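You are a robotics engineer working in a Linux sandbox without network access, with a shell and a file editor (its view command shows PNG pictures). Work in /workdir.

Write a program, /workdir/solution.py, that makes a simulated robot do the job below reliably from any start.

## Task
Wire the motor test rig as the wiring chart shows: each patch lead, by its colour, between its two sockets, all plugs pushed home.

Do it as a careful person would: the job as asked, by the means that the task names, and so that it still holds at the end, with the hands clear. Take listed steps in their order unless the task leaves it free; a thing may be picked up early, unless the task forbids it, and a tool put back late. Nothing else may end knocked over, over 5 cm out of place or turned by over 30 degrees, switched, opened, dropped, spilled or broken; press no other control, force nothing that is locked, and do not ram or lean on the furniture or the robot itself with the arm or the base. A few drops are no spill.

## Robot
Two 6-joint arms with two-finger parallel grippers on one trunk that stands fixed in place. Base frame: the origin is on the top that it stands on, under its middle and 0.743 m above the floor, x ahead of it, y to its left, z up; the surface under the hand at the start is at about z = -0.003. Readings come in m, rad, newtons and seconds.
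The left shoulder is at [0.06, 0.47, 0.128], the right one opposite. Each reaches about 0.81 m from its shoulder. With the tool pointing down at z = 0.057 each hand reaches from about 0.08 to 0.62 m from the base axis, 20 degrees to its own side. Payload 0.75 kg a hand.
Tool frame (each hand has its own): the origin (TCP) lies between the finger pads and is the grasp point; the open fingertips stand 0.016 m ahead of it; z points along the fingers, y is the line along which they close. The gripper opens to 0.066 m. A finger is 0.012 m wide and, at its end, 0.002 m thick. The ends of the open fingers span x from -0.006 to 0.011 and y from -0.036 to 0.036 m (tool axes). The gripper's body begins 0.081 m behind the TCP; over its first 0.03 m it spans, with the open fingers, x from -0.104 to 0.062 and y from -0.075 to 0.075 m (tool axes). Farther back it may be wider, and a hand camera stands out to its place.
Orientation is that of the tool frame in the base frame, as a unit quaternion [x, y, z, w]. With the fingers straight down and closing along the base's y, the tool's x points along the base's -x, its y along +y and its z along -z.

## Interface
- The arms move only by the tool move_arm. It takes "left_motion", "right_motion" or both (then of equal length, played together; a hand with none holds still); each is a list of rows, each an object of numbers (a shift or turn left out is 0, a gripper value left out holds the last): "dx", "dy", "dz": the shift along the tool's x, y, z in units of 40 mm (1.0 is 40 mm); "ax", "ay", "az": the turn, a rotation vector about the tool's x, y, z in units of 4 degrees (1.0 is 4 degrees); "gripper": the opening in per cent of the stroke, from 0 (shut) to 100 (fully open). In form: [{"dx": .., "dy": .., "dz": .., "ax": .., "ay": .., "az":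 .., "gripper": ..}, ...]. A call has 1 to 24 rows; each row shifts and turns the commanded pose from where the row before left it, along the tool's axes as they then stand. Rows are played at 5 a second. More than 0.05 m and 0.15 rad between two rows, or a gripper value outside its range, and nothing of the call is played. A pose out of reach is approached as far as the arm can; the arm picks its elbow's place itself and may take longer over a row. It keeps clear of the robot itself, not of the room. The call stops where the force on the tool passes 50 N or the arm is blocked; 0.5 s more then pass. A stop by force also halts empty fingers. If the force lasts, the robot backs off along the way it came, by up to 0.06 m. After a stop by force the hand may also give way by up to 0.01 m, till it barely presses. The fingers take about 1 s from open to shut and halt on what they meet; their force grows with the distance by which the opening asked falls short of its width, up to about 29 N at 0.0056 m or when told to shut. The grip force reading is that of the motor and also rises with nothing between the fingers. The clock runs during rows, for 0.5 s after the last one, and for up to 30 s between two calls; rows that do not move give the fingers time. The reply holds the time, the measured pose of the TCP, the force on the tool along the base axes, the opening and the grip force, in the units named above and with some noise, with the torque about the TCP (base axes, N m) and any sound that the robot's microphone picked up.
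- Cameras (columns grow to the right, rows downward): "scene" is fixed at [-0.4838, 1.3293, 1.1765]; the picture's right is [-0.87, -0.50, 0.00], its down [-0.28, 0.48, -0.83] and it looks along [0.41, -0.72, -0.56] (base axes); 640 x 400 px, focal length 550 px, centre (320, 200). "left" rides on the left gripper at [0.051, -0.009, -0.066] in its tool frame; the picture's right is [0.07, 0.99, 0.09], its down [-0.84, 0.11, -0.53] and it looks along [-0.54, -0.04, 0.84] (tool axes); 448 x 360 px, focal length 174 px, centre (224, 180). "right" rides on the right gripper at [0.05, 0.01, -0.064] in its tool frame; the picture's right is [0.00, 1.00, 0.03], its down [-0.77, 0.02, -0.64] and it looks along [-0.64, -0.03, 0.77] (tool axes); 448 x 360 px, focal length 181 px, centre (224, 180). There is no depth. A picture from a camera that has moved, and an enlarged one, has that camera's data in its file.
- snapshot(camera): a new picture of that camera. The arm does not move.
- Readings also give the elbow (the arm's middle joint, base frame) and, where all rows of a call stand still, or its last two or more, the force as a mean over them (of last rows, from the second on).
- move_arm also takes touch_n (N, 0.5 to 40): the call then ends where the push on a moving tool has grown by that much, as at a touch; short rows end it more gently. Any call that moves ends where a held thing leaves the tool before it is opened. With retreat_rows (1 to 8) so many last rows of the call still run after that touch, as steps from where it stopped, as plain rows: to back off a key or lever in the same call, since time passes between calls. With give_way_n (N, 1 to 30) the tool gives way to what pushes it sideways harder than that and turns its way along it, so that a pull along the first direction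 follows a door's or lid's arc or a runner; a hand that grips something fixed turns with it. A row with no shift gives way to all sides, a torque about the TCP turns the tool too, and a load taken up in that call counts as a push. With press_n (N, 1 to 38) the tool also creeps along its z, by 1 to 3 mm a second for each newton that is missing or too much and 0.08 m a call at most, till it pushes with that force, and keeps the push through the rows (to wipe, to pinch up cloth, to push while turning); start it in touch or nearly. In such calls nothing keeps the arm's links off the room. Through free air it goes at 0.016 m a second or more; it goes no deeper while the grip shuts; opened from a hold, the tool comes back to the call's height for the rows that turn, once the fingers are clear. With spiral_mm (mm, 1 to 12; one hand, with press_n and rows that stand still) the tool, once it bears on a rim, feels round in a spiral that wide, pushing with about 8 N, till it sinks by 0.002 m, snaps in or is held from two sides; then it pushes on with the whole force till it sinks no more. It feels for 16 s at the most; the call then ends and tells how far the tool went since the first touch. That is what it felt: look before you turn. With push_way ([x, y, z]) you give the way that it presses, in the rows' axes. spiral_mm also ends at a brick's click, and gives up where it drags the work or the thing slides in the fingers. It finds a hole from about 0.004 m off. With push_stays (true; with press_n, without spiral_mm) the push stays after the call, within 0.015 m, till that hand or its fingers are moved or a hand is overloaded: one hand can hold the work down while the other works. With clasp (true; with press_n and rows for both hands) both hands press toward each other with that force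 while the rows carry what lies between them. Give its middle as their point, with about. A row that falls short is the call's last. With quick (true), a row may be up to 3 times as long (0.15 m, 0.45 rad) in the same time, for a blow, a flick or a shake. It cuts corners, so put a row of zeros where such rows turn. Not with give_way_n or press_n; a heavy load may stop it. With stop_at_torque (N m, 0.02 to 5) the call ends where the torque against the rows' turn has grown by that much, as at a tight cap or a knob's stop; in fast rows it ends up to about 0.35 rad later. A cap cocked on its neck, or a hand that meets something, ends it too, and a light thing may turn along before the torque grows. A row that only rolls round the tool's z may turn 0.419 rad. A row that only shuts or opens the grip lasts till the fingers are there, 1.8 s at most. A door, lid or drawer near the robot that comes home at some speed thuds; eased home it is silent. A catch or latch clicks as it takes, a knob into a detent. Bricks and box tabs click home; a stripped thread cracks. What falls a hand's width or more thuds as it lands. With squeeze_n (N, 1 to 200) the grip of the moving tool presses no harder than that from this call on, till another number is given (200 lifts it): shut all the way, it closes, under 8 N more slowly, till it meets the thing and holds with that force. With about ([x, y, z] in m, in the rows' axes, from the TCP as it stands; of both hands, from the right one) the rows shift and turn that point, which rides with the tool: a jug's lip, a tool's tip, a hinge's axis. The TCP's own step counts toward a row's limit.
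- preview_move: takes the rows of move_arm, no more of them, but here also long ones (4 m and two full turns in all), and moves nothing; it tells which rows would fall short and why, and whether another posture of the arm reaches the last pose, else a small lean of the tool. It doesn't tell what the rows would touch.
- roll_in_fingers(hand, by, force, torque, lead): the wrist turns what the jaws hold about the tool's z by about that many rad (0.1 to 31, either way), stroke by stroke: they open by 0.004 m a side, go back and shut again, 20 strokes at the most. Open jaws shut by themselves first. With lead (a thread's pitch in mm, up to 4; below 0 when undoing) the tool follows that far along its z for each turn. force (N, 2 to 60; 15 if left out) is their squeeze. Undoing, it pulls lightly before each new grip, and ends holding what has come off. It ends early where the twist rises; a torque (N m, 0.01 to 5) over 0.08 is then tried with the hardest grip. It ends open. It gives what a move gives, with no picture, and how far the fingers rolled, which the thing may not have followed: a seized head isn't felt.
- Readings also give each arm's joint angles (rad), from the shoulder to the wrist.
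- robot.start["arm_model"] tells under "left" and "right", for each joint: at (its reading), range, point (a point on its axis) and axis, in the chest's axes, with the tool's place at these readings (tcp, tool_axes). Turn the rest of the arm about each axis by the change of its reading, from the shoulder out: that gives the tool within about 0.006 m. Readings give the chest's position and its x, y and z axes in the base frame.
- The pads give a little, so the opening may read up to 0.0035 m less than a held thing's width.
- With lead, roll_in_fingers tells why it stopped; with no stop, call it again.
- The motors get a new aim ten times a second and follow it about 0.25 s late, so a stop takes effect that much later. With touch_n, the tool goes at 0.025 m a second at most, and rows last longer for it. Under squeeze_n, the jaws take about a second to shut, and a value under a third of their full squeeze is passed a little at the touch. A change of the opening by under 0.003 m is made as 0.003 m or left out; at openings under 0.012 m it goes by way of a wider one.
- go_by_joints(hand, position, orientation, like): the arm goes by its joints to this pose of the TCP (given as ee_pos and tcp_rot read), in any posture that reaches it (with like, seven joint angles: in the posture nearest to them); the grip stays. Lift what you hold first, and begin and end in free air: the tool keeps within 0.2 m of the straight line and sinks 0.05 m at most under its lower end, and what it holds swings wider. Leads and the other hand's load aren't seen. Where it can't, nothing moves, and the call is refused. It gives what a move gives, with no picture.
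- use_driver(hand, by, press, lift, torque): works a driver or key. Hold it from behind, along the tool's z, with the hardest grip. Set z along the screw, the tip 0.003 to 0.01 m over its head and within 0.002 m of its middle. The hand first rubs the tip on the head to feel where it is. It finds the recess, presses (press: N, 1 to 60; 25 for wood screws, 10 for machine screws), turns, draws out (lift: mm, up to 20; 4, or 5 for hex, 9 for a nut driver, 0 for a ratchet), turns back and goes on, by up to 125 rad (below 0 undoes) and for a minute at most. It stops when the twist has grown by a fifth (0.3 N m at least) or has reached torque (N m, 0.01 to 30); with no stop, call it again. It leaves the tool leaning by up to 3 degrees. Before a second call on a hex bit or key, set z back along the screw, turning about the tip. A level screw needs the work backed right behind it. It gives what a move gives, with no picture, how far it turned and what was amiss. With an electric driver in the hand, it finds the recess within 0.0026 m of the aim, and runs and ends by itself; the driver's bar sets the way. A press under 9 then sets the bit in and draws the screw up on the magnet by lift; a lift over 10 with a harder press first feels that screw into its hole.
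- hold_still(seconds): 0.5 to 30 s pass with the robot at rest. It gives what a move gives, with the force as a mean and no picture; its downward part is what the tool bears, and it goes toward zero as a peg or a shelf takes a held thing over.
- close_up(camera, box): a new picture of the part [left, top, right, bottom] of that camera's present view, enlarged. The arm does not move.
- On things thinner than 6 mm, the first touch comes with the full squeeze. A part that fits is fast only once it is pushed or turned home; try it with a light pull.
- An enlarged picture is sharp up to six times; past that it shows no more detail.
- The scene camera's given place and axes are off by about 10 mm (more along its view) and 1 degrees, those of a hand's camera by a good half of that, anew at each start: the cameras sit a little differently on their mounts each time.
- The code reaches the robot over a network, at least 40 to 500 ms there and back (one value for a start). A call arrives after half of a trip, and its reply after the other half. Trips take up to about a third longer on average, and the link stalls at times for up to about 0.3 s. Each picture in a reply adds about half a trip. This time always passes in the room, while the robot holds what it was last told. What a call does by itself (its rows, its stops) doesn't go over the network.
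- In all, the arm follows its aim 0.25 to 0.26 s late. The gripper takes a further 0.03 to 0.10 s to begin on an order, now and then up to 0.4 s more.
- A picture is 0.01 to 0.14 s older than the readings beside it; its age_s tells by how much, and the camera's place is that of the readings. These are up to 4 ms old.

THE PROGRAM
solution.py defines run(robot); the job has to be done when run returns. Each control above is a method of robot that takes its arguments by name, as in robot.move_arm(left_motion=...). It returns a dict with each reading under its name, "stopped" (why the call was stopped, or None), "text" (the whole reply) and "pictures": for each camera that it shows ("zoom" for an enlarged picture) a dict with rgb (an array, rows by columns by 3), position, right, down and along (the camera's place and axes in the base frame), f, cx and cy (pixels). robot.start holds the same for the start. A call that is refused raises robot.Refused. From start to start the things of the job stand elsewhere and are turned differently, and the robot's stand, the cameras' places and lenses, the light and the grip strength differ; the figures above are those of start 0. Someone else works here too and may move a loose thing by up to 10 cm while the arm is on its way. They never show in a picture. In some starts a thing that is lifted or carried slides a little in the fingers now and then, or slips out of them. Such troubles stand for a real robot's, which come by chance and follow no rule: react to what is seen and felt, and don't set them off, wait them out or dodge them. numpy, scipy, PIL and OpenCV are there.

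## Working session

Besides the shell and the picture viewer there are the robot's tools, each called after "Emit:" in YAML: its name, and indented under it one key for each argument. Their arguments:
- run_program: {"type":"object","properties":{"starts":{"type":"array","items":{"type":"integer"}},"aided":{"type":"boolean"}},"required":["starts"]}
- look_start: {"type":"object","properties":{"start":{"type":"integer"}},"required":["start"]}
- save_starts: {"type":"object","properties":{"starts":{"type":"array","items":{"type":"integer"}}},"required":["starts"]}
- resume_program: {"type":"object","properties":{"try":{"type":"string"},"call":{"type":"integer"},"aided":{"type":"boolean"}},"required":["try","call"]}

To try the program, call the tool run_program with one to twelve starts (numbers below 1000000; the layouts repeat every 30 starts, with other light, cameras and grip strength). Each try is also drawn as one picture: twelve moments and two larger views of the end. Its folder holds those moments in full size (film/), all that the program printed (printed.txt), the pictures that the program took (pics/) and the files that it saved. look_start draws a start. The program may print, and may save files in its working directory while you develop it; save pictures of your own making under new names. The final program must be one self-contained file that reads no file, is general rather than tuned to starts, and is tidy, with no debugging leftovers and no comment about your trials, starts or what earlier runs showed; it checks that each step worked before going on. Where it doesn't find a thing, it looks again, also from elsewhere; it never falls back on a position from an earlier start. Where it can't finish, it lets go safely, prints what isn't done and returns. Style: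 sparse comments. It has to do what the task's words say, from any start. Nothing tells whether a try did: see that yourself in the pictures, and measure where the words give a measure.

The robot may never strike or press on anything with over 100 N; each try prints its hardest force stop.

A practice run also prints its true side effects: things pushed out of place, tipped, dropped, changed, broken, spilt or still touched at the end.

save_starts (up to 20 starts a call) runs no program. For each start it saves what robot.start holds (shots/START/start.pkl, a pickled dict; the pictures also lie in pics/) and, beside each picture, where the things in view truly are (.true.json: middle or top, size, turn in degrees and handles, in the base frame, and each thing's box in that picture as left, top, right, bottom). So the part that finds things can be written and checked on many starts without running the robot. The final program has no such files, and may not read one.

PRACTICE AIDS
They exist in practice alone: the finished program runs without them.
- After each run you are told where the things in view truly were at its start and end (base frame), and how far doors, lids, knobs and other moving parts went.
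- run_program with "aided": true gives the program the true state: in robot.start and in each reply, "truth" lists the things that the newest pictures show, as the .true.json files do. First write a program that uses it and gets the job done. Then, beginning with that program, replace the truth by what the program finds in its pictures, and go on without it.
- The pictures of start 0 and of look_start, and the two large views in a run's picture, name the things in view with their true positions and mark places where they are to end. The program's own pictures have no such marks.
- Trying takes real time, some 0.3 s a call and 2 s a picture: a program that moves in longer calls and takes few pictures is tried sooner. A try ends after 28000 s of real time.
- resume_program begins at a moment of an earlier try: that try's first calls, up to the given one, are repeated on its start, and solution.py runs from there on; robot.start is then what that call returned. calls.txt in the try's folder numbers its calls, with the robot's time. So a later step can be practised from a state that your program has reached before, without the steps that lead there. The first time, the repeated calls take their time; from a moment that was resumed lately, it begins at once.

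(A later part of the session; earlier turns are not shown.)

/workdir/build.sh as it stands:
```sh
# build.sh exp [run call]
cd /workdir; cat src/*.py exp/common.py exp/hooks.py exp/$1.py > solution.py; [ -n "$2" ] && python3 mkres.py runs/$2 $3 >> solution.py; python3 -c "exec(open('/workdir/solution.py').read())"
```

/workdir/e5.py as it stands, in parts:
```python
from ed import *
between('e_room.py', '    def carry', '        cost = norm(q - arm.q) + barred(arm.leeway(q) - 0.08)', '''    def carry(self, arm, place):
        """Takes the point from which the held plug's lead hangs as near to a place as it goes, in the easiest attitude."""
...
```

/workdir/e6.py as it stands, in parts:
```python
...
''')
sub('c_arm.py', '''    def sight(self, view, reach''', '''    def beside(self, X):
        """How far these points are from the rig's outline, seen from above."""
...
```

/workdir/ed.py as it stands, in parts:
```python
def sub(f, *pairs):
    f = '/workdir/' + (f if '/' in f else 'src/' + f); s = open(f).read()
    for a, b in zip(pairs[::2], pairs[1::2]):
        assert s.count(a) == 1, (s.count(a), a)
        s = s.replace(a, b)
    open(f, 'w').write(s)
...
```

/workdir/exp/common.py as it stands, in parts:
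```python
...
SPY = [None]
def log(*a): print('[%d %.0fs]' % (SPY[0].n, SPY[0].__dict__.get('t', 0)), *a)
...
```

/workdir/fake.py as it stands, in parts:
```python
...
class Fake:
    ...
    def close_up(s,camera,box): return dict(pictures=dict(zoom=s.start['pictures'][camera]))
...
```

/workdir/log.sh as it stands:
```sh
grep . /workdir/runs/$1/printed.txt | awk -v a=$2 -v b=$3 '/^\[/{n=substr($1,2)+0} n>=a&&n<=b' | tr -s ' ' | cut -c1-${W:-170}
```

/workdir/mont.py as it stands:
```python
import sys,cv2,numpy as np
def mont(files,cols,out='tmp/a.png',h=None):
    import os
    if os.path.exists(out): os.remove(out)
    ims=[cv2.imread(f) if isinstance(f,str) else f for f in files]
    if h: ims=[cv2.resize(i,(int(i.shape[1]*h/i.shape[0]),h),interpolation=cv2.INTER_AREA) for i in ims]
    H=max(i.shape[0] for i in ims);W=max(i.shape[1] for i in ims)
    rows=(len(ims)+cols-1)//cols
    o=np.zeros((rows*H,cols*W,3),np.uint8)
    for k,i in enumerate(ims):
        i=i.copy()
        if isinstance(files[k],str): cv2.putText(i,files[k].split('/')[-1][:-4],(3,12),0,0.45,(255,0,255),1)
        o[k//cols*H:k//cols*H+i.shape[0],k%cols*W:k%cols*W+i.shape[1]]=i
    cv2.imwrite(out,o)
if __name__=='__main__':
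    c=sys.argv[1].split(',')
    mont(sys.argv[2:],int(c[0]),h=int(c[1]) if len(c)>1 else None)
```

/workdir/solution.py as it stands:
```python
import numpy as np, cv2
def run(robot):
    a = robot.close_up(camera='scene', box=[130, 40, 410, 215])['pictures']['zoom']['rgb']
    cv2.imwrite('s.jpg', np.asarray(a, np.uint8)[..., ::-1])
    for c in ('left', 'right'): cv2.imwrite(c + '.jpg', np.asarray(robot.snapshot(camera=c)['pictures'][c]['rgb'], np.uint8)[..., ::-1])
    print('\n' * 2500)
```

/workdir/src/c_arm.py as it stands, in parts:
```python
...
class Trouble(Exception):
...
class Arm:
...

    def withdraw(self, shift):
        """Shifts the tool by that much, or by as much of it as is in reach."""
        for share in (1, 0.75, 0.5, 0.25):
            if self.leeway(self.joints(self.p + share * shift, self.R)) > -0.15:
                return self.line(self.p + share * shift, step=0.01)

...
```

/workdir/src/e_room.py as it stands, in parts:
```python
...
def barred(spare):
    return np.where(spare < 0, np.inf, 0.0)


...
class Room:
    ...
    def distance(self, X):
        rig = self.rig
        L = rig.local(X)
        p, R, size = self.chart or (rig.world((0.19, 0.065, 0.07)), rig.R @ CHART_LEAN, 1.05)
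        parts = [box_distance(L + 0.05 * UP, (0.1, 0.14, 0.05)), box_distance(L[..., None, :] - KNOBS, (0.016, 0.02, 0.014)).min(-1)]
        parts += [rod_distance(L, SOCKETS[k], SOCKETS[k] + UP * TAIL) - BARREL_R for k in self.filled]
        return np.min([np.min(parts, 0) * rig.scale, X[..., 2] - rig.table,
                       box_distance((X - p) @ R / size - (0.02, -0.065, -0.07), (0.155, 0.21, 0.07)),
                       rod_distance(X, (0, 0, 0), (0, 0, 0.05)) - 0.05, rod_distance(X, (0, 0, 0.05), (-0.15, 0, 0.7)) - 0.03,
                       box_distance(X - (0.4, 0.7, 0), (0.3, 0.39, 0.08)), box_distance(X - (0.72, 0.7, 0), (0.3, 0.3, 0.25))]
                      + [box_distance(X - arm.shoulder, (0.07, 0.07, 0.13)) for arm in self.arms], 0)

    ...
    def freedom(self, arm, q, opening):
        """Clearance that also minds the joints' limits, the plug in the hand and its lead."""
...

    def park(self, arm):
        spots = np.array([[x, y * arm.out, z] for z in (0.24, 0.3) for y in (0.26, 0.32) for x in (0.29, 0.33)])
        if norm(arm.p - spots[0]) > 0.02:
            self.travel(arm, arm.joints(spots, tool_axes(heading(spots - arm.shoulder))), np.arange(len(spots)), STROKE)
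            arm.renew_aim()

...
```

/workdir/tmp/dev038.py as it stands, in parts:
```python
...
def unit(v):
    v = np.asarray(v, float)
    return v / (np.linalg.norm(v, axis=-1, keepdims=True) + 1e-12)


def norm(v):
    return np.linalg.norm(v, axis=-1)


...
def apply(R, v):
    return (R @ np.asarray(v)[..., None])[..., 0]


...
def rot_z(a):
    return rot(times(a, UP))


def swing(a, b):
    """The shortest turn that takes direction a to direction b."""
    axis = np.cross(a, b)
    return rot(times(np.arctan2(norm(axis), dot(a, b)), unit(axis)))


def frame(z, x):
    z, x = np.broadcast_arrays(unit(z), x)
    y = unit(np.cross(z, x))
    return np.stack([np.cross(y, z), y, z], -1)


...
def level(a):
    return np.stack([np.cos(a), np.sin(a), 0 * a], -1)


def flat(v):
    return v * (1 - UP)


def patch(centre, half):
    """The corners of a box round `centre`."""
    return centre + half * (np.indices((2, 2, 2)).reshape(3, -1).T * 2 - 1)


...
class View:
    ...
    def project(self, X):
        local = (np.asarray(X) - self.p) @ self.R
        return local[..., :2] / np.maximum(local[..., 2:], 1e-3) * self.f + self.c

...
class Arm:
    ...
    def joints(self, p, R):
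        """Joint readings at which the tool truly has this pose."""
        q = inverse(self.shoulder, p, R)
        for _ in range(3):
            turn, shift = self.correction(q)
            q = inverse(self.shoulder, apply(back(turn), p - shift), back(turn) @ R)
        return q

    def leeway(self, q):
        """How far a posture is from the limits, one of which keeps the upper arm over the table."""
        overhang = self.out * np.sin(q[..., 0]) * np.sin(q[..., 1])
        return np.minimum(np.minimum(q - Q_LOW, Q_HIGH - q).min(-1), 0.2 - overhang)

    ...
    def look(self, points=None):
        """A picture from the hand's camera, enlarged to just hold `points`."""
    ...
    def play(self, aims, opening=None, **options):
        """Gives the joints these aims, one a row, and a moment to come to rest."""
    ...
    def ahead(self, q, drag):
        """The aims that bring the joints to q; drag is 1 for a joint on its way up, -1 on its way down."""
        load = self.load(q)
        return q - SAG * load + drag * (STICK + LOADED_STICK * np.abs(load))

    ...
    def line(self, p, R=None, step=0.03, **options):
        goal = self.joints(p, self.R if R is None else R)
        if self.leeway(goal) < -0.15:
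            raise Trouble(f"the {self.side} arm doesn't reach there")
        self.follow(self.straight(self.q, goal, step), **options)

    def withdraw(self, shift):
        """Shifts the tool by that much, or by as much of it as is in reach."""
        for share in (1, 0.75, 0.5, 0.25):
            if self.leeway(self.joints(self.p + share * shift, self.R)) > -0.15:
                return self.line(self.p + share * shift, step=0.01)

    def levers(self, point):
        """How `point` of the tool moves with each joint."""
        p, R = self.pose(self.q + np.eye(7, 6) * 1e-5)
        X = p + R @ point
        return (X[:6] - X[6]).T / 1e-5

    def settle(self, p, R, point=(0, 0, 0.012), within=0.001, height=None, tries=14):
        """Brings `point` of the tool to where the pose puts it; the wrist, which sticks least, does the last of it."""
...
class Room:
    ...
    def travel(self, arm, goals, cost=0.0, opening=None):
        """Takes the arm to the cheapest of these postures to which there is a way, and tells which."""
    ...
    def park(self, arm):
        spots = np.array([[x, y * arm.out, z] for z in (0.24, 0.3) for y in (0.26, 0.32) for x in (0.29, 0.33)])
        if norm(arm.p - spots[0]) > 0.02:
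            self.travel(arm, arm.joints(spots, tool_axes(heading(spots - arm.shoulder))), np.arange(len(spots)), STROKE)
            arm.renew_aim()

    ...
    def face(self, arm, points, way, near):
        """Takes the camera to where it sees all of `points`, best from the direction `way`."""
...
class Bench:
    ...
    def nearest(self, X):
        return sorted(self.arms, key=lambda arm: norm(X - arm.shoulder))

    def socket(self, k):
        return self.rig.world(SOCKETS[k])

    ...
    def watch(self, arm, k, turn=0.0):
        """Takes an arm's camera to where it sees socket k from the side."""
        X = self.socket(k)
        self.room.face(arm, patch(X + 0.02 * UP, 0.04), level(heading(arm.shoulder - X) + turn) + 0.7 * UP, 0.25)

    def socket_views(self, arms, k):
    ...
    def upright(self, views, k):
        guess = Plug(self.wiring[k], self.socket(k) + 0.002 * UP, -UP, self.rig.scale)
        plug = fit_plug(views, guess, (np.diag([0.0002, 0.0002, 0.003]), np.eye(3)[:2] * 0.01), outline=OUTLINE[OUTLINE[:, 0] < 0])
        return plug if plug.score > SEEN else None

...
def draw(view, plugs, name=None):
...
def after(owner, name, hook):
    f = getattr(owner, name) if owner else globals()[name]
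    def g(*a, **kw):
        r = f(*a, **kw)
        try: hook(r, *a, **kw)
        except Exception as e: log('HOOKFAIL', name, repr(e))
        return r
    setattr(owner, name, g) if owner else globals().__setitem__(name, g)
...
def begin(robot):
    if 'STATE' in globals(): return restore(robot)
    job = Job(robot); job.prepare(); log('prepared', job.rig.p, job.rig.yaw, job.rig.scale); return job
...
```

View /workdir/tmp/a.png

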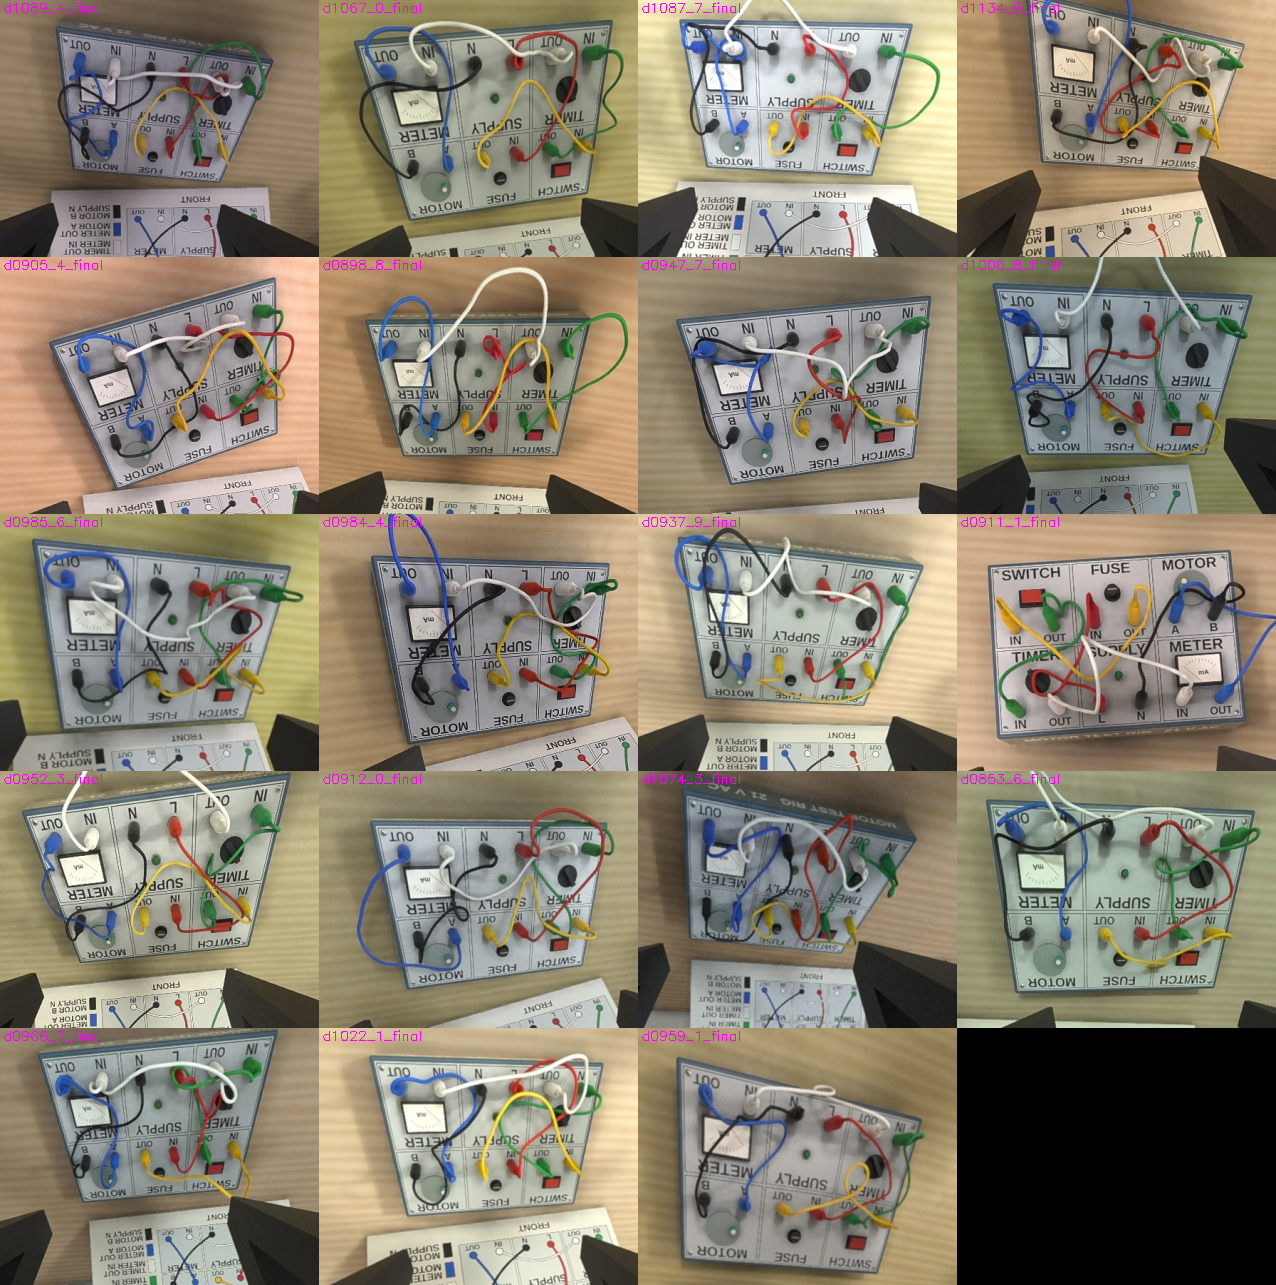

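```bash
cd /workdir && cat mkres.py; cat ed.py; cat > exp/g1.py <<'E'
def peek(job, k, tag):
    arm = job.nearest(job.socket(k))[1]
    draw(arm.look(patch(job.socket(k) + 0.01 * UP, 0.028)), [], tag)
def main(robot):
    job = begin(robot); k = 7; room, rig = job.room, job.rig
    arm, other = job.nearest(job.socket(k)); X = job.socket(k)
    room.park(other)
    way = -rig.R[:, 0]
    opening = 2 * BARREL_R * rig.scale + 0.004
    R = np.array([frame(-UP, way), frame(-UP, -way)])
    p = X - apply(R, FINGERTIPS)
    q = arm.joints(p + 0.09 * UP, R)
    log(arm.leeway(q), q)
    j = room.travel(arm, q, np.abs(q[:, 5]), opening); p, R = p[j], R[j]
    job.watch(other, k)
    arm.line(p - 0.008 * way + 0.006 * UP, R, step=0.01)
    arm.settle(p - 0.008 * way + 0.005 * UP, R)
    peek(job, k, 'a')
    for s in (-0.008, -0.002, 0.004, 0.01, 0.016, 0.022, 0.03):
        q = arm.joints(p + s * way, R)
        arm.play([arm.ahead(q, np.eye(6)[1]) - 4 * arm.levers(FINGERTIPS)[2] / STIFFNESS] * 2)
        log(s, (1000 * (arm.p - p) @ rig.R).round(1), arm.force, arm.width)
        peek(job, k, 'b')
        if (arm.p - p) @ way > 0.009: break
    arm.withdraw(0.07 * UP)
    job.upright(job.socket_views([arm, other], k), k)
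    peek(job, k, 'c')
E
sh build.sh g1 038_start33 876
```

```text
import sys,pickle,base64,zlib,numpy as np,re,os
run=sys.argv[1]; s=int(re.search(r'start(\d+)',run).group(1))
d=pickle.load(open(f'shots/{s}/start.pkl','rb'))
for p in d['pictures'].values(): p['rgb']=np.zeros_like(p['rgb'])
print('import base64,zlib\nSTART=pickle.loads(zlib.decompress(base64.b64decode(%r)))'%base64.b64encode(zlib.compress(pickle.dumps(d))))
print('STATE=pickle.loads(base64.b64decode(%r))'%base64.b64encode(open(run+'/state%04d.pkl'%int(sys.argv[2]),'rb').read()))
def sub(f, *pairs):
    f = '/workdir/' + (f if '/' in f else 'src/' + f); s = open(f).read()
    for a, b in zip(pairs[::2], pairs[1::2]):
        assert s.count(a) == 1, (s.count(a), a)
        s = s.replace(a, b)
    open(f, 'w').write(s)
def between(f, a, b, new):
    f = '/workdir/' + (f if '/' in f else 'src/' + f); s = open(f).read(); assert s.count(a) == 1, a
    i = s.index(a); j = s.index(b, i + 1) if b else len(s)
    open(f, 'w').write(s[:i] + new + s[j:])Traceback (most recent call last):
  File "/workdir/mkres.py", line 3, in <module>
    d=pickle.load(open(f'shots/{s}/start.pkl','rb'))
                  ~~~~^^^^^^^^^^^^^^^^^^^^^^^^^^^^^
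FileNotFoundError: [Errno 2] No such file or directory: 'shots/33/start.pkl'
```

Emit:
resume_program:
  try: "038_start33"
  call: 876
  aided: true

```text
start 33: the program ran to its end; ended at 1588 s after 0 calls; force stops 0; side effects: none; picture: runs/044_start33/film.png
truly, at the start (base frame, m): red patch lead middle [0.33, -0.356, 0.001]; red banana plug middle [0.311, -0.253, 0.005], turned 5.0 degrees; red banana plug middle [0.347, -0.267, 0.005], turned 10.0 degrees; yellow patch lead middle [0.136, 0.084, 0.001]; yellow banana plug middle [0.158, -0.006, 0.005], turned 33.0 degrees; yellow banana plug middle [0.208, 0.005, 0.005], turned 42.0 degrees; green patch lead middle [0.404, -0.348, 0.001]; green banana plug middle [0.369, -0.235, 0.005], turned 5.0 degrees; green banana plug middle [0.435, -0.286, 0.005], turned 33.0 degrees; white patch lead middle [0.409, 0.289, 0.001]; white banana plug middle [0.349, 0.209, 0.005], turned -48.0 degrees; white banana plug middle [0.398, 0.194, 0.005], turned -21.0 degrees; blue patch lead middle [0.254, 0.294, 0.001]; blue banana plug middle [0.298, 0.195, 0.005], turned 37.0 degrees; blue banana plug middle [0.283, 0.244, 0.006], turned -34.0 degrees; black patch lead middle [0.091, -0.222, 0.001]
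truly, at the end (base frame, m): red patch lead middle [0.301, 0.024, 0.078]; red banana plug middle [0.378, 0.005, 0.056], turned -36.0 degrees; red banana plug middle [0.281, -0.002, 0.056], turned 129.0 degrees; yellow patch lead middle [0.357, 0.03, 0.082]; yellow banana plug middle [0.372, 0.097, 0.056], turned -62.0 degrees; yellow banana plug middle [0.381, -0.04, 0.056], turned -56.0 degrees; green patch lead middle [0.319, 0.106, 0.073]; green banana plug middle [0.375, 0.052, 0.056], turned -130.0 degrees; green banana plug middle [0.275, 0.09, 0.056], turned 98.0 degrees; white patch lead middle [0.226, 0.005, 0.042]; white banana plug middle [0.278, 0.045, 0.058], turned 83.0 degrees; white banana plug middle [0.138, 0.088, 0.005], turned -147.0 degrees; blue patch lead middle [0.315, -0.137, 0.099]; blue banana plug middle [0.384, -0.087, 0.056], turned -28.0 degrees; blue banana plug middle [0.29, -0.138, 0.056], turned 98.0 degrees; black patch lead middle [0.311, -0.104, 0.087]
```

```bash
cd /workdir && sh log.sh 044_start33 0 2000; python3 mont.py 5,205 runs/044_start33/d*.jpg
```

```text
[0 0s] Traceback (most recent call last):
 File "solution.py", line 1730, in run
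 try: main(SPY[0])
 ~~~~^^^^^^^^
 File "solution.py", line 1821, in main
 job = begin(robot); k = 7; room, rig = job.room, job.rig
 File "solution.py", line 1778, in begin
 job = Job(robot); job.prepare(); log('prepared', job.rig.p, job.rig.yaw, job.rig.scale); return job
 File "solution.py", line 1228, in __init__
 super().__init__(robot)
 ~~~~~~~~~~~~~~~~^^^^^^^
 File "solution.py", line 992, in __init__
 self.arms = self.left, self.right = [Arm(robot, "left"), Arm(robot, "right")]
 ~~~^^^^^^^^^^^^^^^
 File "solution.py", line 323, in __init__
 self.lens = View(robot.start["pictures"][side])
 ~~~~~~~~~~~~~~~~~~~~~~~^^^^^^
KeyError: 'left'[ WARN:0@0.028] global loadsave.cpp:275 findDecoder imread_('runs/044_start33/d*.jpg'): can't open/read file: check file path/integrity
Traceback (most recent call last):
  File "/workdir/mont.py", line 17, in <module>
    mont(sys.argv[2:],int(c[0]),h=int(c[1]) if len(c)>1 else None)
    ~~~~^^^^^^^^^^^^^^^^^^^^^^^^^^^^^^^^^^^^^^^^^^^^^^^^^^^^^^^^^^
  File "/workdir/mont.py", line 6, in mont
    if h: ims=[cv2.resize(i,(int(i.shape[1]*h/i.shape[0]),h),interpolation=cv2.INTER_AREA) for i in ims]
                                 ^^^^^^^
AttributeError: 'NoneType' object has no attribute 'shape'
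```

View /workdir/tmp/a.png

```text
The path /workdir/tmp/a.png does not exist. Please provide a valid path.
```

Emit:
save_starts:
  starts: [32,33,39,42,46]

```text
shots/32: start.pkl, pics/000_scene.true.json, pics/000_right.true.json, pics/000_left.true.json
shots/33: start.pkl, pics/000_scene.true.json, pics/000_right.true.json, pics/000_left.true.json
shots/39: start.pkl, pics/000_scene.true.json, pics/000_right.true.json, pics/000_left.true.json
shots/42: start.pkl, pics/000_scene.true.json, pics/000_right.true.json, pics/000_left.true.json
shots/46: start.pkl, pics/000_scene.true.json, pics/000_right.true.json, pics/000_left.true.json
```

```bash
cd /workdir && sh build.sh g1 038_start33 876 && echo ok
```

```text
ok
```

Emit:
resume_program:
  try: "038_start33"
  call: 876
  aided: true

```text
start 33: the program ran to its end; ended at 1619 s after 27 calls; force stops 0; side effects: none; picture: runs/046_start33/film.png
truly, at the start (base frame, m): red patch lead middle [0.33, -0.356, 0.001]; red banana plug middle [0.311, -0.253, 0.005], turned 5.0 degrees; red banana plug middle [0.347, -0.267, 0.005], turned 10.0 degrees; yellow patch lead middle [0.136, 0.084, 0.001]; yellow banana plug middle [0.158, -0.006, 0.005], turned 33.0 degrees; yellow banana plug middle [0.208, 0.005, 0.005], turned 42.0 degrees; green patch lead middle [0.404, -0.348, 0.001]; green banana plug middle [0.369, -0.235, 0.005], turned 5.0 degrees; green banana plug middle [0.435, -0.286, 0.005], turned 33.0 degrees; white patch lead middle [0.409, 0.289, 0.001]; white banana plug middle [0.349, 0.209, 0.005], turned -48.0 degrees; white banana plug middle [0.398, 0.194, 0.005], turned -21.0 degrees; blue patch lead middle [0.254, 0.294, 0.001]; blue banana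 plug middle [0.298, 0.195, 0.005], turned 37.0 degrees; blue banana plug middle [0.283, 0.244, 0.006], turned -34.0 degrees; black patch lead middle [0.091, -0.222, 0.001]
truly, at the end (base frame, m): red patch lead middle [0.3, 0.025, 0.078]; red banana plug middle [0.378, 0.005, 0.056], turned -37.0 degrees; red banana plug middle [0.281, -0.001, 0.056], turned 129.0 degrees; yellow patch lead middle [0.357, 0.031, 0.082]; yellow banana plug middle [0.372, 0.097, 0.056], turned -62.0 degrees; yellow banana plug middle [0.381, -0.04, 0.056], turned -56.0 degrees; green patch lead middle [0.319, 0.106, 0.073]; green banana plug middle [0.375, 0.052, 0.056], turned -130.0 degrees; green banana plug middle [0.275, 0.091, 0.056], turned 98.0 degrees; white patch lead middle [0.224, 0.006, 0.04]; white banana plug middle [0.278, 0.046, 0.059], turned 75.0 degrees; white banana plug middle [0.138, 0.088, 0.005], turned -152.0 degrees; blue patch lead middle [0.314, -0.137, 0.099]; blue banana plug middle [0.384, -0.087, 0.056], turned -28.0 degrees; blue banana plug middle [0.29, -0.138, 0.056], turned 98.0 degrees; black patch lead middle [0.31, -0.103, 0.087]
```

```bash
cd /workdir && sh log.sh 045_start33 0 2000; python3 mont.py 5,205 runs/045_start33/d*.jpg
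```

```text
grep: /workdir/runs/045_start33/printed.txt: No such file or directory
[ WARN:0@0.015] global loadsave.cpp:275 findDecoder imread_('runs/045_start33/d*.jpg'): can't open/read file: check file path/integrity
Traceback (most recent call last):
  File "/workdir/mont.py", line 17, in <module>
    mont(sys.argv[2:],int(c[0]),h=int(c[1]) if len(c)>1 else None)
    ~~~~^^^^^^^^^^^^^^^^^^^^^^^^^^^^^^^^^^^^^^^^^^^^^^^^^^^^^^^^^^
  File "/workdir/mont.py", line 6, in mont
    if h: ims=[cv2.resize(i,(int(i.shape[1]*h/i.shape[0]),h),interpolation=cv2.INTER_AREA) for i in ims]
                                 ^^^^^^^
AttributeError: 'NoneType' object has no attribute 'shape'
```

View /workdir/tmp/a.png

```text
The path /workdir/tmp/a.png does not exist. Please provide a valid path.
```

```bash
cd /workdir && cat > last.sh <<'E'
# last.sh cols,h : log and pictures of the newest run
cd /workdir; d=$(ls -d runs/* | tail -1); sh log.sh ${d#runs/} 0 9000 | cut -d' ' -f1,3-; python3 mont.py $1 $d/d*.jpg
E
sh last.sh 5,205
```

```text
[879 [0.556 0.55 ] [[-1.053 0.422 1.235 -0.09 1.49 -1.108]
 0.411 1.252 -0.09 1.484 2.02 ]]
[886 -0.008 [7.5 0.2 0.3] [ 0.5 -3.8 8.8] 0.0169
[888 -0.002 [7.3 0. 0.4] [ 6.3 -8.9 11. ] 0.0172
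[890 0.004 [7.3 0.2 0.5] [ 9.7 -9.9 8. ] 0.017
[892 0.01 [7. 0.8 0.7] [ 11.8 -12.4 7.8] 0.0166
[894 0.016 [4.8 1.9 0.8] [ 12.8 -10.6 7.2] 0.0168
[896 0.022 [3.6 2.6 0.7] [13.3 -8.3 5.9] 0.017
[898 0.03 [1.1 3.6 0.6] [ 18.6 -14. 6. ] 0.0176
[902 upright 7 2 h 2.8 0.52
```

View /workdir/tmp/a.png

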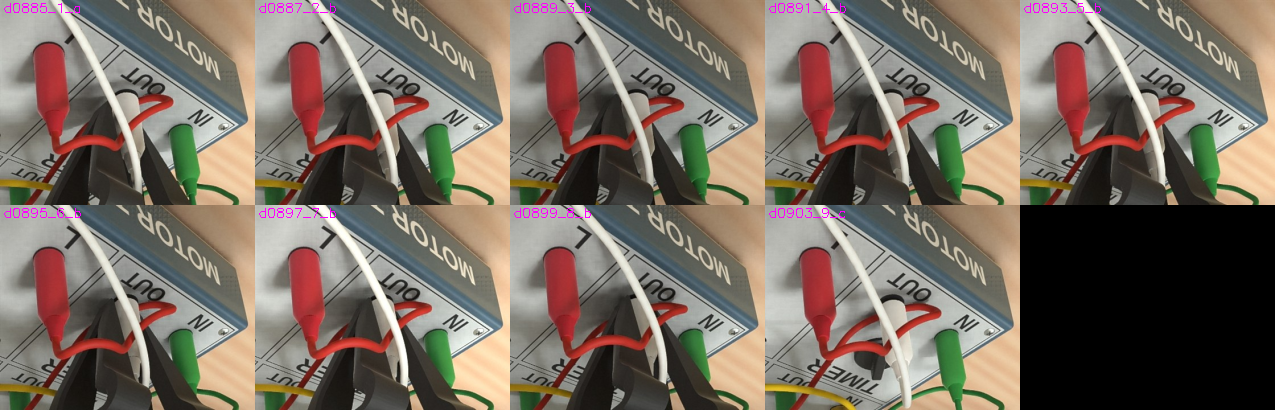

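```bash
cd /workdir && cat > exp/g2.py <<'E'
def peek(job, arm, tag):
    v = View(START['pictures']['scene']); x, y = v.project(arm.p + arm.R @ arm.mount[0])
    r = SPY[0].close_up(camera='scene', box=[int(x - 53), int(y - 33), int(x + 53), int(y + 33)])['pictures']['zoom']
    a = np.asarray(r['rgb'], np.uint8)[20:380, 140:500]; b = arm.look().rgb
    cv2.imwrite('d%04d_%s.jpg' % (SPY[0].n, tag), np.hstack([(255 * (a / 255) ** 0.7).astype(np.uint8), b])[..., ::-1])
    log(tag, arm.force)
def main(robot):
    job = begin(robot); arm = job.left; p, R = arm.p, arm.R
    peek(job, arm, 'start')
    arm.line(p - 0.035 * UP, R, step=0.01); peek(job, arm, 'down')
    arm.line(p - 0.06 * UP + 0.012 * flat(R[:, 2]) / norm(flat(R[:, 2])), R, step=0.01); peek(job, arm, 'down2')
    arm.line(p - 0.035 * UP, R, step=0.01)
    arm.line(p - 0.03 * UP, R @ rot_z(0.8), step=0.01); peek(job, arm, 'roll+')
    arm.line(p - 0.03 * UP, R @ rot_z(-0.8), step=0.01); peek(job, arm, 'roll-')
    arm.line(p, R, step=0.01); peek(job, arm, 'up')
E
sh build.sh g2 038_start32 185 && echo ok
```

```text
ok
```

Emit:
resume_program:
  try: "038_start32"
  call: 245
  aided: true

```text
start 32: the program ran to its end; ended at 466 s after 21 calls; force stops 0; side effects: rig green lead is still touched; picture: runs/047_start32/film.png
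truly, at the start (base frame, m): red patch lead middle [0.434, -0.348, 0.001]; red banana plug middle [0.371, -0.27, 0.005], turned 24.0 degrees; red banana plug middle [0.421, -0.244, 0.005], turned 22.0 degrees; yellow patch lead middle [0.28, 0.274, 0.001]; yellow banana plug middle [0.259, 0.234, 0.005], turned 21.0 degrees; yellow banana plug middle [0.244, 0.154, 0.005], turned -30.0 degrees; green patch lead middle [0.54, -0.258, 0.003]; green banana plug middle [0.452, -0.192, 0.005], turned 56.0 degrees; green banana plug middle [0.471, -0.221, 0.005], turned 74.0 degrees; white patch lead middle [0.49, 0.295, 0.001]; white banana plug middle [0.435, 0.243, 0.005], turned -25.0 degrees; white banana plug middle [0.496, 0.166, 0.005], turned 1.0 degrees; blue patch lead middle [0.354, 0.296, 0.001]; blue banana plug middle [0.388, 0.186, 0.005], turned 36.0 degrees; blue banana plug middle [0.387, 0.228, 0.005], turned 4.0 degrees; black patch lead middle [0.298, -0.303, 0.001]
truly, at the end (base frame, m): red patch lead middle [0.434, -0.348, 0.001]; red banana plug middle [0.421, -0.244, 0.005], turned 22.0 degrees; yellow patch lead middle [0.28, 0.274, 0.001]; yellow banana plug middle [0.259, 0.234, 0.005], turned 21.0 degrees; yellow banana plug middle [0.244, 0.154, 0.005], turned -30.0 degrees; green patch lead middle [0.317, 0.09, 0.145]; green banana plug middle [0.377, 0.056, 0.059], turned -103.0 degrees; green banana plug middle [0.274, 0.1, 0.059], turned -97.0 degrees; white patch lead middle [0.49, 0.295, 0.001]; white banana plug middle [0.496, 0.166, 0.005], turned 1.0 degrees; blue patch lead middle [0.354, 0.296, 0.001]; blue banana plug middle [0.388, 0.186, 0.005], turned 36.0 degrees; blue banana plug middle [0.387, 0.228, 0.005],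 turned 4.0 degrees; black patch lead middle [0.298, -0.303, 0.001]; black banana plug middle [0.22, -0.273, 0.005], turned 60.0 degrees; black banana plug middle [0.22, -0.224, 0.005], turned 34.0 degrees
```

```bash
cd /workdir && sh last.sh 2,280
```

```text
[190 start [-1.3 0.9 -2.9]
[193 down [ 1.1 -1.7 4.5]
[196 down2 [-7.7 11.7 1.4]
[200 roll+ [ 0.9 1.2 -4.3]
[203 roll- [ 3.3 -2.8 -3.6]
[206 up [-0.5 -0.3 -5.7]
```

View /workdir/tmp/a.png

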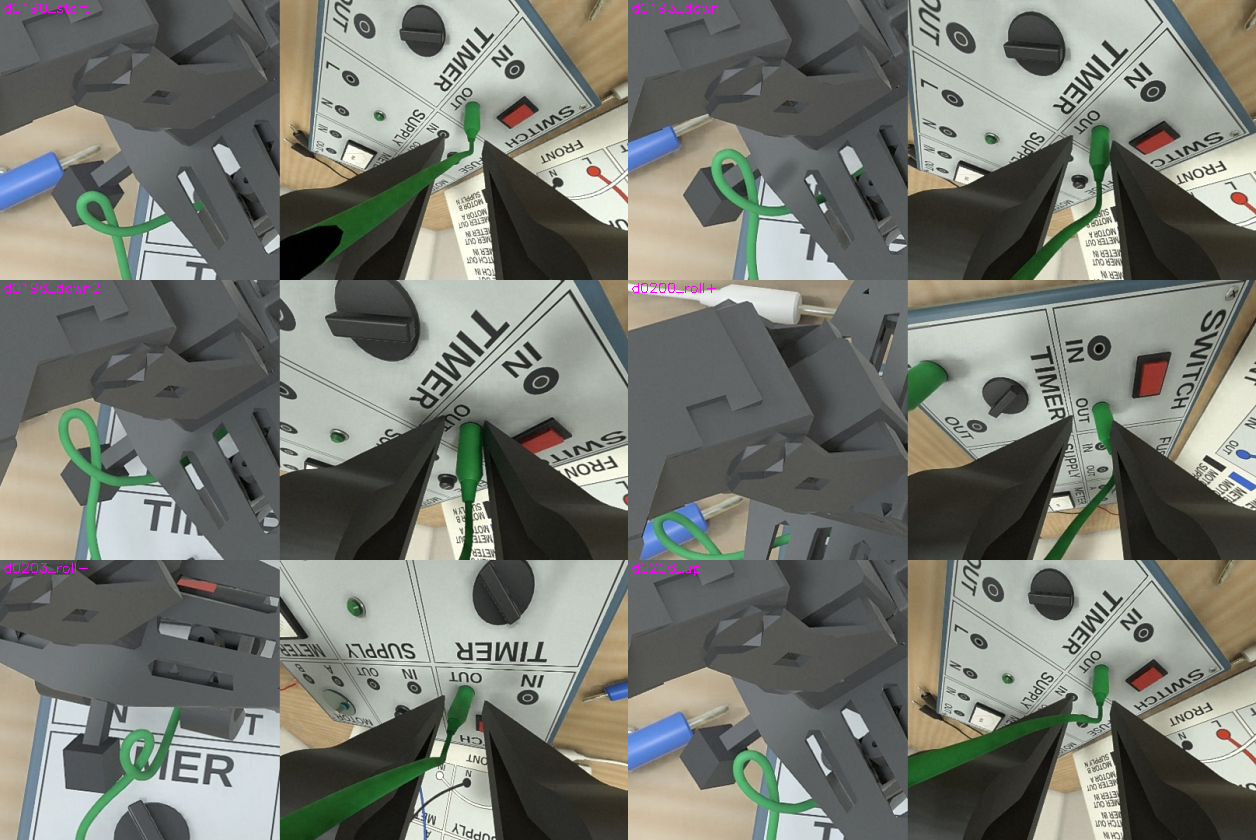

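```bash
cd /workdir && cat > exp/g2.py <<'E'
def peek(job, arm, tag):
    v = View(START['pictures']['scene']); X = arm.p + arm.R @ arm.mount[0]; x, y = v.project(X)
    r = SPY[0].close_up(camera='scene', box=[int(x - 53), int(y - 33), int(x + 53), int(y + 33)])['pictures']['zoom']
    a = np.asarray(r['rgb'], np.uint8)[20:380, 140:500]; b = job.right.look(patch(X - 0.02 * UP, 0.05)).rgb
    cv2.imwrite('d%04d_%s.jpg' % (SPY[0].n, tag), (255 * (np.hstack([a, b]) / 255) ** 0.7).astype(np.uint8)[..., ::-1])
    log(tag, arm.force, arm.p)
def main(robot):
    job = begin(robot); arm = job.left; p, R = arm.p, arm.R; job.room.filled = {6, 1}
    job.room.face(job.right, patch(arm.p + arm.R @ arm.mount[0], 0.05), np.array([-0.7, -0.7, 0.0]), 0.2)
    peek(job, arm, 'start')
    for h in (0.01, 0.02, 0.03, 0.04, 0.055):
        arm.line(p + h * UP, R, step=0.005); peek(job, arm, 'up')
E
sh build.sh g2 038_start32 185 && echo ok
```

```text
ok
```

Emit:
resume_program:
  try: "038_start32"
  call: 245
  aided: true

```text
start 32: the program ran to its end; ended at 467 s after 21 calls; force stops 0; side effects: rig green lead is still touched; picture: runs/048_start32/film.png
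truly, at the start (base frame, m): red patch lead middle [0.434, -0.348, 0.001]; red banana plug middle [0.371, -0.27, 0.005], turned 24.0 degrees; red banana plug middle [0.421, -0.244, 0.005], turned 22.0 degrees; yellow patch lead middle [0.28, 0.274, 0.001]; yellow banana plug middle [0.259, 0.234, 0.005], turned 21.0 degrees; yellow banana plug middle [0.244, 0.154, 0.005], turned -30.0 degrees; green patch lead middle [0.54, -0.258, 0.003]; green banana plug middle [0.452, -0.192, 0.005], turned 56.0 degrees; green banana plug middle [0.471, -0.221, 0.005], turned 74.0 degrees; white patch lead middle [0.49, 0.295, 0.001]; white banana plug middle [0.435, 0.243, 0.005], turned -25.0 degrees; white banana plug middle [0.496, 0.166, 0.005], turned 1.0 degrees; blue patch lead middle [0.354, 0.296, 0.001]; blue banana plug middle [0.388, 0.186, 0.005], turned 36.0 degrees; blue banana plug middle [0.387, 0.228, 0.005], turned 4.0 degrees; black patch lead middle [0.298, -0.303, 0.001]
truly, at the end (base frame, m): red patch lead middle [0.434, -0.348, 0.001]; red banana plug middle [0.371, -0.27, 0.005], turned 24.0 degrees; red banana plug middle [0.421, -0.244, 0.005], turned 22.0 degrees; yellow patch lead middle [0.28, 0.274, 0.001]; yellow banana plug middle [0.259, 0.234, 0.005], turned 21.0 degrees; yellow banana plug middle [0.244, 0.154, 0.005], turned -30.0 degrees; green patch lead middle [0.322, 0.091, 0.177]; green banana plug middle [0.381, 0.053, 0.082], turned -104.0 degrees; green banana plug middle [0.28, 0.099, 0.087], turned -99.0 degrees; white patch lead middle [0.49, 0.295, 0.001]; white banana plug middle [0.496, 0.166, 0.005], turned 1.0 degrees; blue patch lead middle [0.354, 0.296, 0.001]; blue banana plug middle [0.388, 0.186, 0.005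], turned 36.0 degrees; black patch lead middle [0.298, -0.303, 0.001]; black banana plug middle [0.22, -0.273, 0.005], turned 60.0 degrees; black banana plug middle [0.22, -0.224, 0.005], turned 34.0 degrees
```

```bash
cd /workdir && sh last.sh 2,280 | head -12
```

```text
[191 start [-1.2 -0.2 -3.5] [0.363 0.064 0.126]
[194 up [ -5.6 4.5 -14.4] [0.359 0.065 0.127]
[197 up [ -7.2 7.8 -23.3] [0.358 0.066 0.131]
[200 up [ -4.7 2.6 -22.8] [0.359 0.066 0.138]
[203 up [ -4.3 3. -25. ] [0.359 0.064 0.144]
[206 up [ -0.6 -1.4 -26.6] [0.36 0.063 0.156]
```

View /workdir/tmp/a.png

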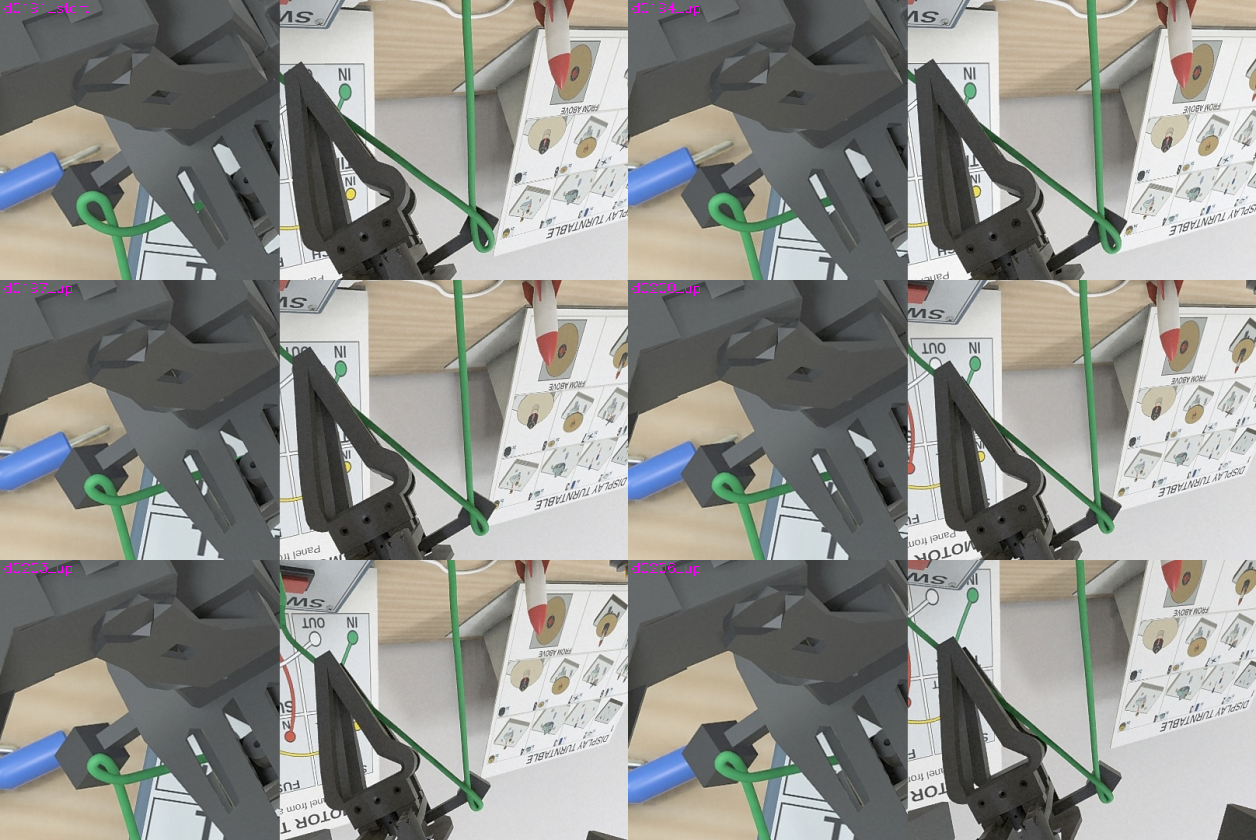

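```bash
cd /workdir && cat > e7.py <<'E'
from ed import *
sub('c_arm.py', '''    def withdraw(self, shift):''', '''    def withdraw(self, shift, **options):''',
    'return self.line(self.p + share * shift, step=0.01)', 'return self.line(self.p + share * shift, step=0.01, **options)')
sub('e_room.py', '''X[..., 2] - rig.table,
''', '''X[..., 2] - rig.table, self.arms[0].shoulder[1] + 0.1 - np.abs(X[..., 1]),
''', '''    def park(self, arm):
''', '''    def lift_clear(self, arm):
        """Raises the empty hand out of the leads; while one of them holds it back, it is tipped this way and that."""
        for way in level(2.4 * np.arange(8)):
            with suppress(Trouble):
                return arm.withdraw(UP * max(self.rig.p[2] + 0.15 - arm.p[2], 0.08), touch_n=10)
            camera, n = arm.p + arm.R @ arm.mount[0], 400
            R = swing(arm.R[:, 2], unit(way - 0.4 * UP + self.rng.normal(0, 0.3, (n, 3)))) @ arm.R
            q = arm.joints(camera - 0.025 * UP - apply(R, arm.mount[0]), R)
            with suppress(Trouble):
                arm.withdraw(-0.025 * UP)
                self.travel(arm, q, barred(self.freedom(arm, q, arm.width).min(0) - 0.005) - R[..., 2] @ way + 0.1 * norm(q - arm.q))

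    def park(self, arm):
''')
E
./py e7.py; cat >> exp/g2.py <<'E'
def main(robot):
    job = begin(robot); arm = job.left; job.room.filled = {6, 1}
    job.room.park(job.right)
    Trouble.__init__ = lambda self, *a: log('T', a[0][:60])
    after(Room, 'travel', lambda r, self, arm, *a: (log('pull in tool', -arm.R[2]), peek(job, arm, 'tipped')))
    job.room.lift_clear(arm); peek(job, arm, 'end')
E
sh build.sh g2 038_start32 185 && echo ok
```

```text
ok
```

Emit:
resume_program:
  try: "038_start32"
  call: 245
  aided: true

```text
start 32: the program ran to its end; ended at 468 s after 13 calls; force stops 0; side effects: none; picture: runs/049_start32/film.png
truly, at the start (base frame, m): red patch lead middle [0.434, -0.348, 0.001]; red banana plug middle [0.371, -0.27, 0.005], turned 24.0 degrees; red banana plug middle [0.421, -0.244, 0.005], turned 22.0 degrees; yellow patch lead middle [0.28, 0.274, 0.001]; yellow banana plug middle [0.259, 0.234, 0.005], turned 21.0 degrees; yellow banana plug middle [0.244, 0.154, 0.005], turned -30.0 degrees; green patch lead middle [0.54, -0.258, 0.003]; green banana plug middle [0.452, -0.192, 0.005], turned 56.0 degrees; green banana plug middle [0.471, -0.221, 0.005], turned 74.0 degrees; white patch lead middle [0.49, 0.295, 0.001]; white banana plug middle [0.435, 0.243, 0.005], turned -25.0 degrees; white banana plug middle [0.496, 0.166, 0.005], turned 1.0 degrees; blue patch lead middle [0.354, 0.296, 0.001]; blue banana plug middle [0.388, 0.186, 0.005], turned 36.0 degrees; blue banana plug middle [0.387, 0.228, 0.005], turned 4.0 degrees; black patch lead middle [0.298, -0.303, 0.001]
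truly, at the end (base frame, m): red patch lead middle [0.434, -0.348, 0.001]; red banana plug middle [0.371, -0.27, 0.005], turned 24.0 degrees; red banana plug middle [0.421, -0.244, 0.005], turned 22.0 degrees; yellow patch lead middle [0.28, 0.274, 0.001]; yellow banana plug middle [0.259, 0.234, 0.005], turned 21.0 degrees; green patch lead middle [0.317, 0.09, 0.145]; green banana plug middle [0.377, 0.056, 0.059], turned -102.0 degrees; green banana plug middle [0.274, 0.1, 0.059], turned -97.0 degrees; white patch lead middle [0.49, 0.295, 0.001]; white banana plug middle [0.435, 0.243, 0.005], turned -25.0 degrees; white banana plug middle [0.496, 0.166, 0.005], turned 1.0 degrees; blue patch lead middle [0.354, 0.296, 0.001]; blue banana plug middle [0.388, 0.186, 0.005], turned 36.0 degrees; blue banana plug middle [0.387, 0.228, 0.005], turned 4.0 degrees; black patch lead middle [0.298, -0.303, 0.001]; black banana plug middle [0.22, -0.273, 0.005], turned 60.0 degrees
```

```bash
cd /workdir && W=140 sh last.sh 3,188 | head -32
```

```text
[191 ! stopped in row 1 (left hand): the force on the tool changed by as much as was asked; the commanded pose now lies on the row's l
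[191 T the left arm was stopped: stopped in row 1 (left hand): the 
[193 pull in tool [ 0.651 -0.751 0.114]
[195 tipped [-1.4 -0.2 3.5] [0.394 0.088 0.189]
[198 end [-0.2 0.4 -5.5] [0.394 0.092 0.279]
```

View /workdir/tmp/a.png

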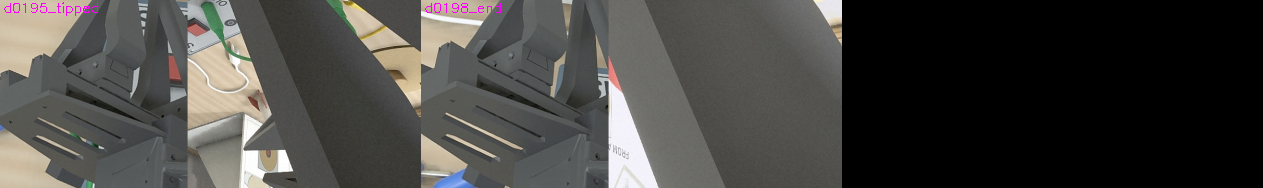

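```bash
cd /workdir && f(){ W=135 sh log.sh 038_start$1 $2 $3 | grep '^\[' | cut -d' ' -f1,3- | grep -vE "$4"; echo; }; f 31 275 291 'survey|TROUB'; f 35 521 542 'survey|TROUB'; f 49 750 770 'survey|held meet'; f 39 880 935 'survey|held meet|rig '; f 46 440 450 'zzz'; f 32 98 113 zzz
```

```text
[275 PLUG_IN 4 blue
[279 pick left blue [ 0.139 -0.064 0.012] [-0.72 0.52 -0.46] 0.73 tilt -0 beta 74 along -0.0040
[284 fit pick blue [ 0.14 -0.062 0.005] [-0.78 0.5 -0.36] 0.69 moved [ 0.4 2.2 -5.7]
[289 shut left 0.0124 33.0
[291 held meet left face [ 2.3 -0.4 16.9] beta 67.5 wy -0.008 score 0.64
[291 pass options 0 cost 9.00 blue [ 0.33 -0.113 0.145] [0.89 0.09 0.45] 0.64

[521 PLUG_IN 5 black
[525 pick left black [ 0.208 -0.012 -0.003] [0.07 1. 0.01] 0.62 tilt 22 beta 100 along -0.0040
[528 fit pick black [ 0.208 -0.012 -0.002] [ 0.2 0.9 -0.39] 0.63 moved [ 1.3 -1.2 -3.5]
[529 pick left black [ 0.208 -0.012 -0.002] [ 0.2 0.9 -0.39] 0.62 tilt 5 beta 72 along -0.0040
[532 fit pick black [ 0.207 -0.012 -0.001] [ 0.17 0.91 -0.39] 0.63 moved [-1.1 0.5 0.3]
[539 unsettled [ 0.1 -0.1 2. ]
[540 shut left 0.0108 25.8
[542 held meet left face [ 6. 0.3 15.5] beta 71.8 wy -0.020 score 0.77
[542 pass options 0 cost 9.00 black [0.394 0.011 0.172] [-0.16 0.47 -0.87] 0.77

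[752 trailed [ 0.109 0.095 -0.004] [ 0.496 -0.845 0.2 ]
[753 pass options 434 cost -0.51 white [0.118 0.106 0.145] [-0.07 0.11 -0.99] 0.67
[762 shut right 0.0127 33.1
[766 held hand_over right face [ 8. -0.4 30.8] beta 17.7 wy -0.007 score 0.64
[766 TROUBLE no free way for the left arm ['enter', 'hover', 'park', 'travel']
[769 TROUBLE no free way for the left arm ['clear_hands', 'retire', 'park', 'travel']

[889 held sight_plug right face [ 7.8 -0. 30.5] beta 15.1 wy 0.008 score 0.44
[892 held sight_plug right face [ 9.3 0.6 31.4] beta 17.6 wy 0.002 score 0.40
[892 strays 31 0 [10. -3. 9.]
[900 dip [-0. 0.3 1.8] [ 1.2 0.3 -2.3] True 1
[910 pushed False [ 0. 0.4 12.3]
[923 upright 10 1 None None
[925 upright 10 1 None None
[927 upright 10 1 None None
[927 RESEAT 10
[933 shut right 0.0 25.8
[933 TROUBLE the right hand missed the plug ['mend', 'reseat', 'regrip', 'take_hold']

[447 unsettled [-0.5 -0.8 -0.4]
[448 shut right 0.0102 33.2
[449 ! None ['heard: thud']

[106 held sight_plug left face [ 8. -0.5 30. ] beta 18.6 wy -0.013 score 0.78
[106 strays 320 204 [-1. -2. 3.]
[106 SWEEP [ 0.445 -0.896 0. ]
[113 held sight_plug left face [14.9 0.1 25.8] beta 40.5 wy 0.010 score 0.71
[113 TROUBLE the plug has turned in the fingers ['wire', 'connect', 'plug_in', 'enter']
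```

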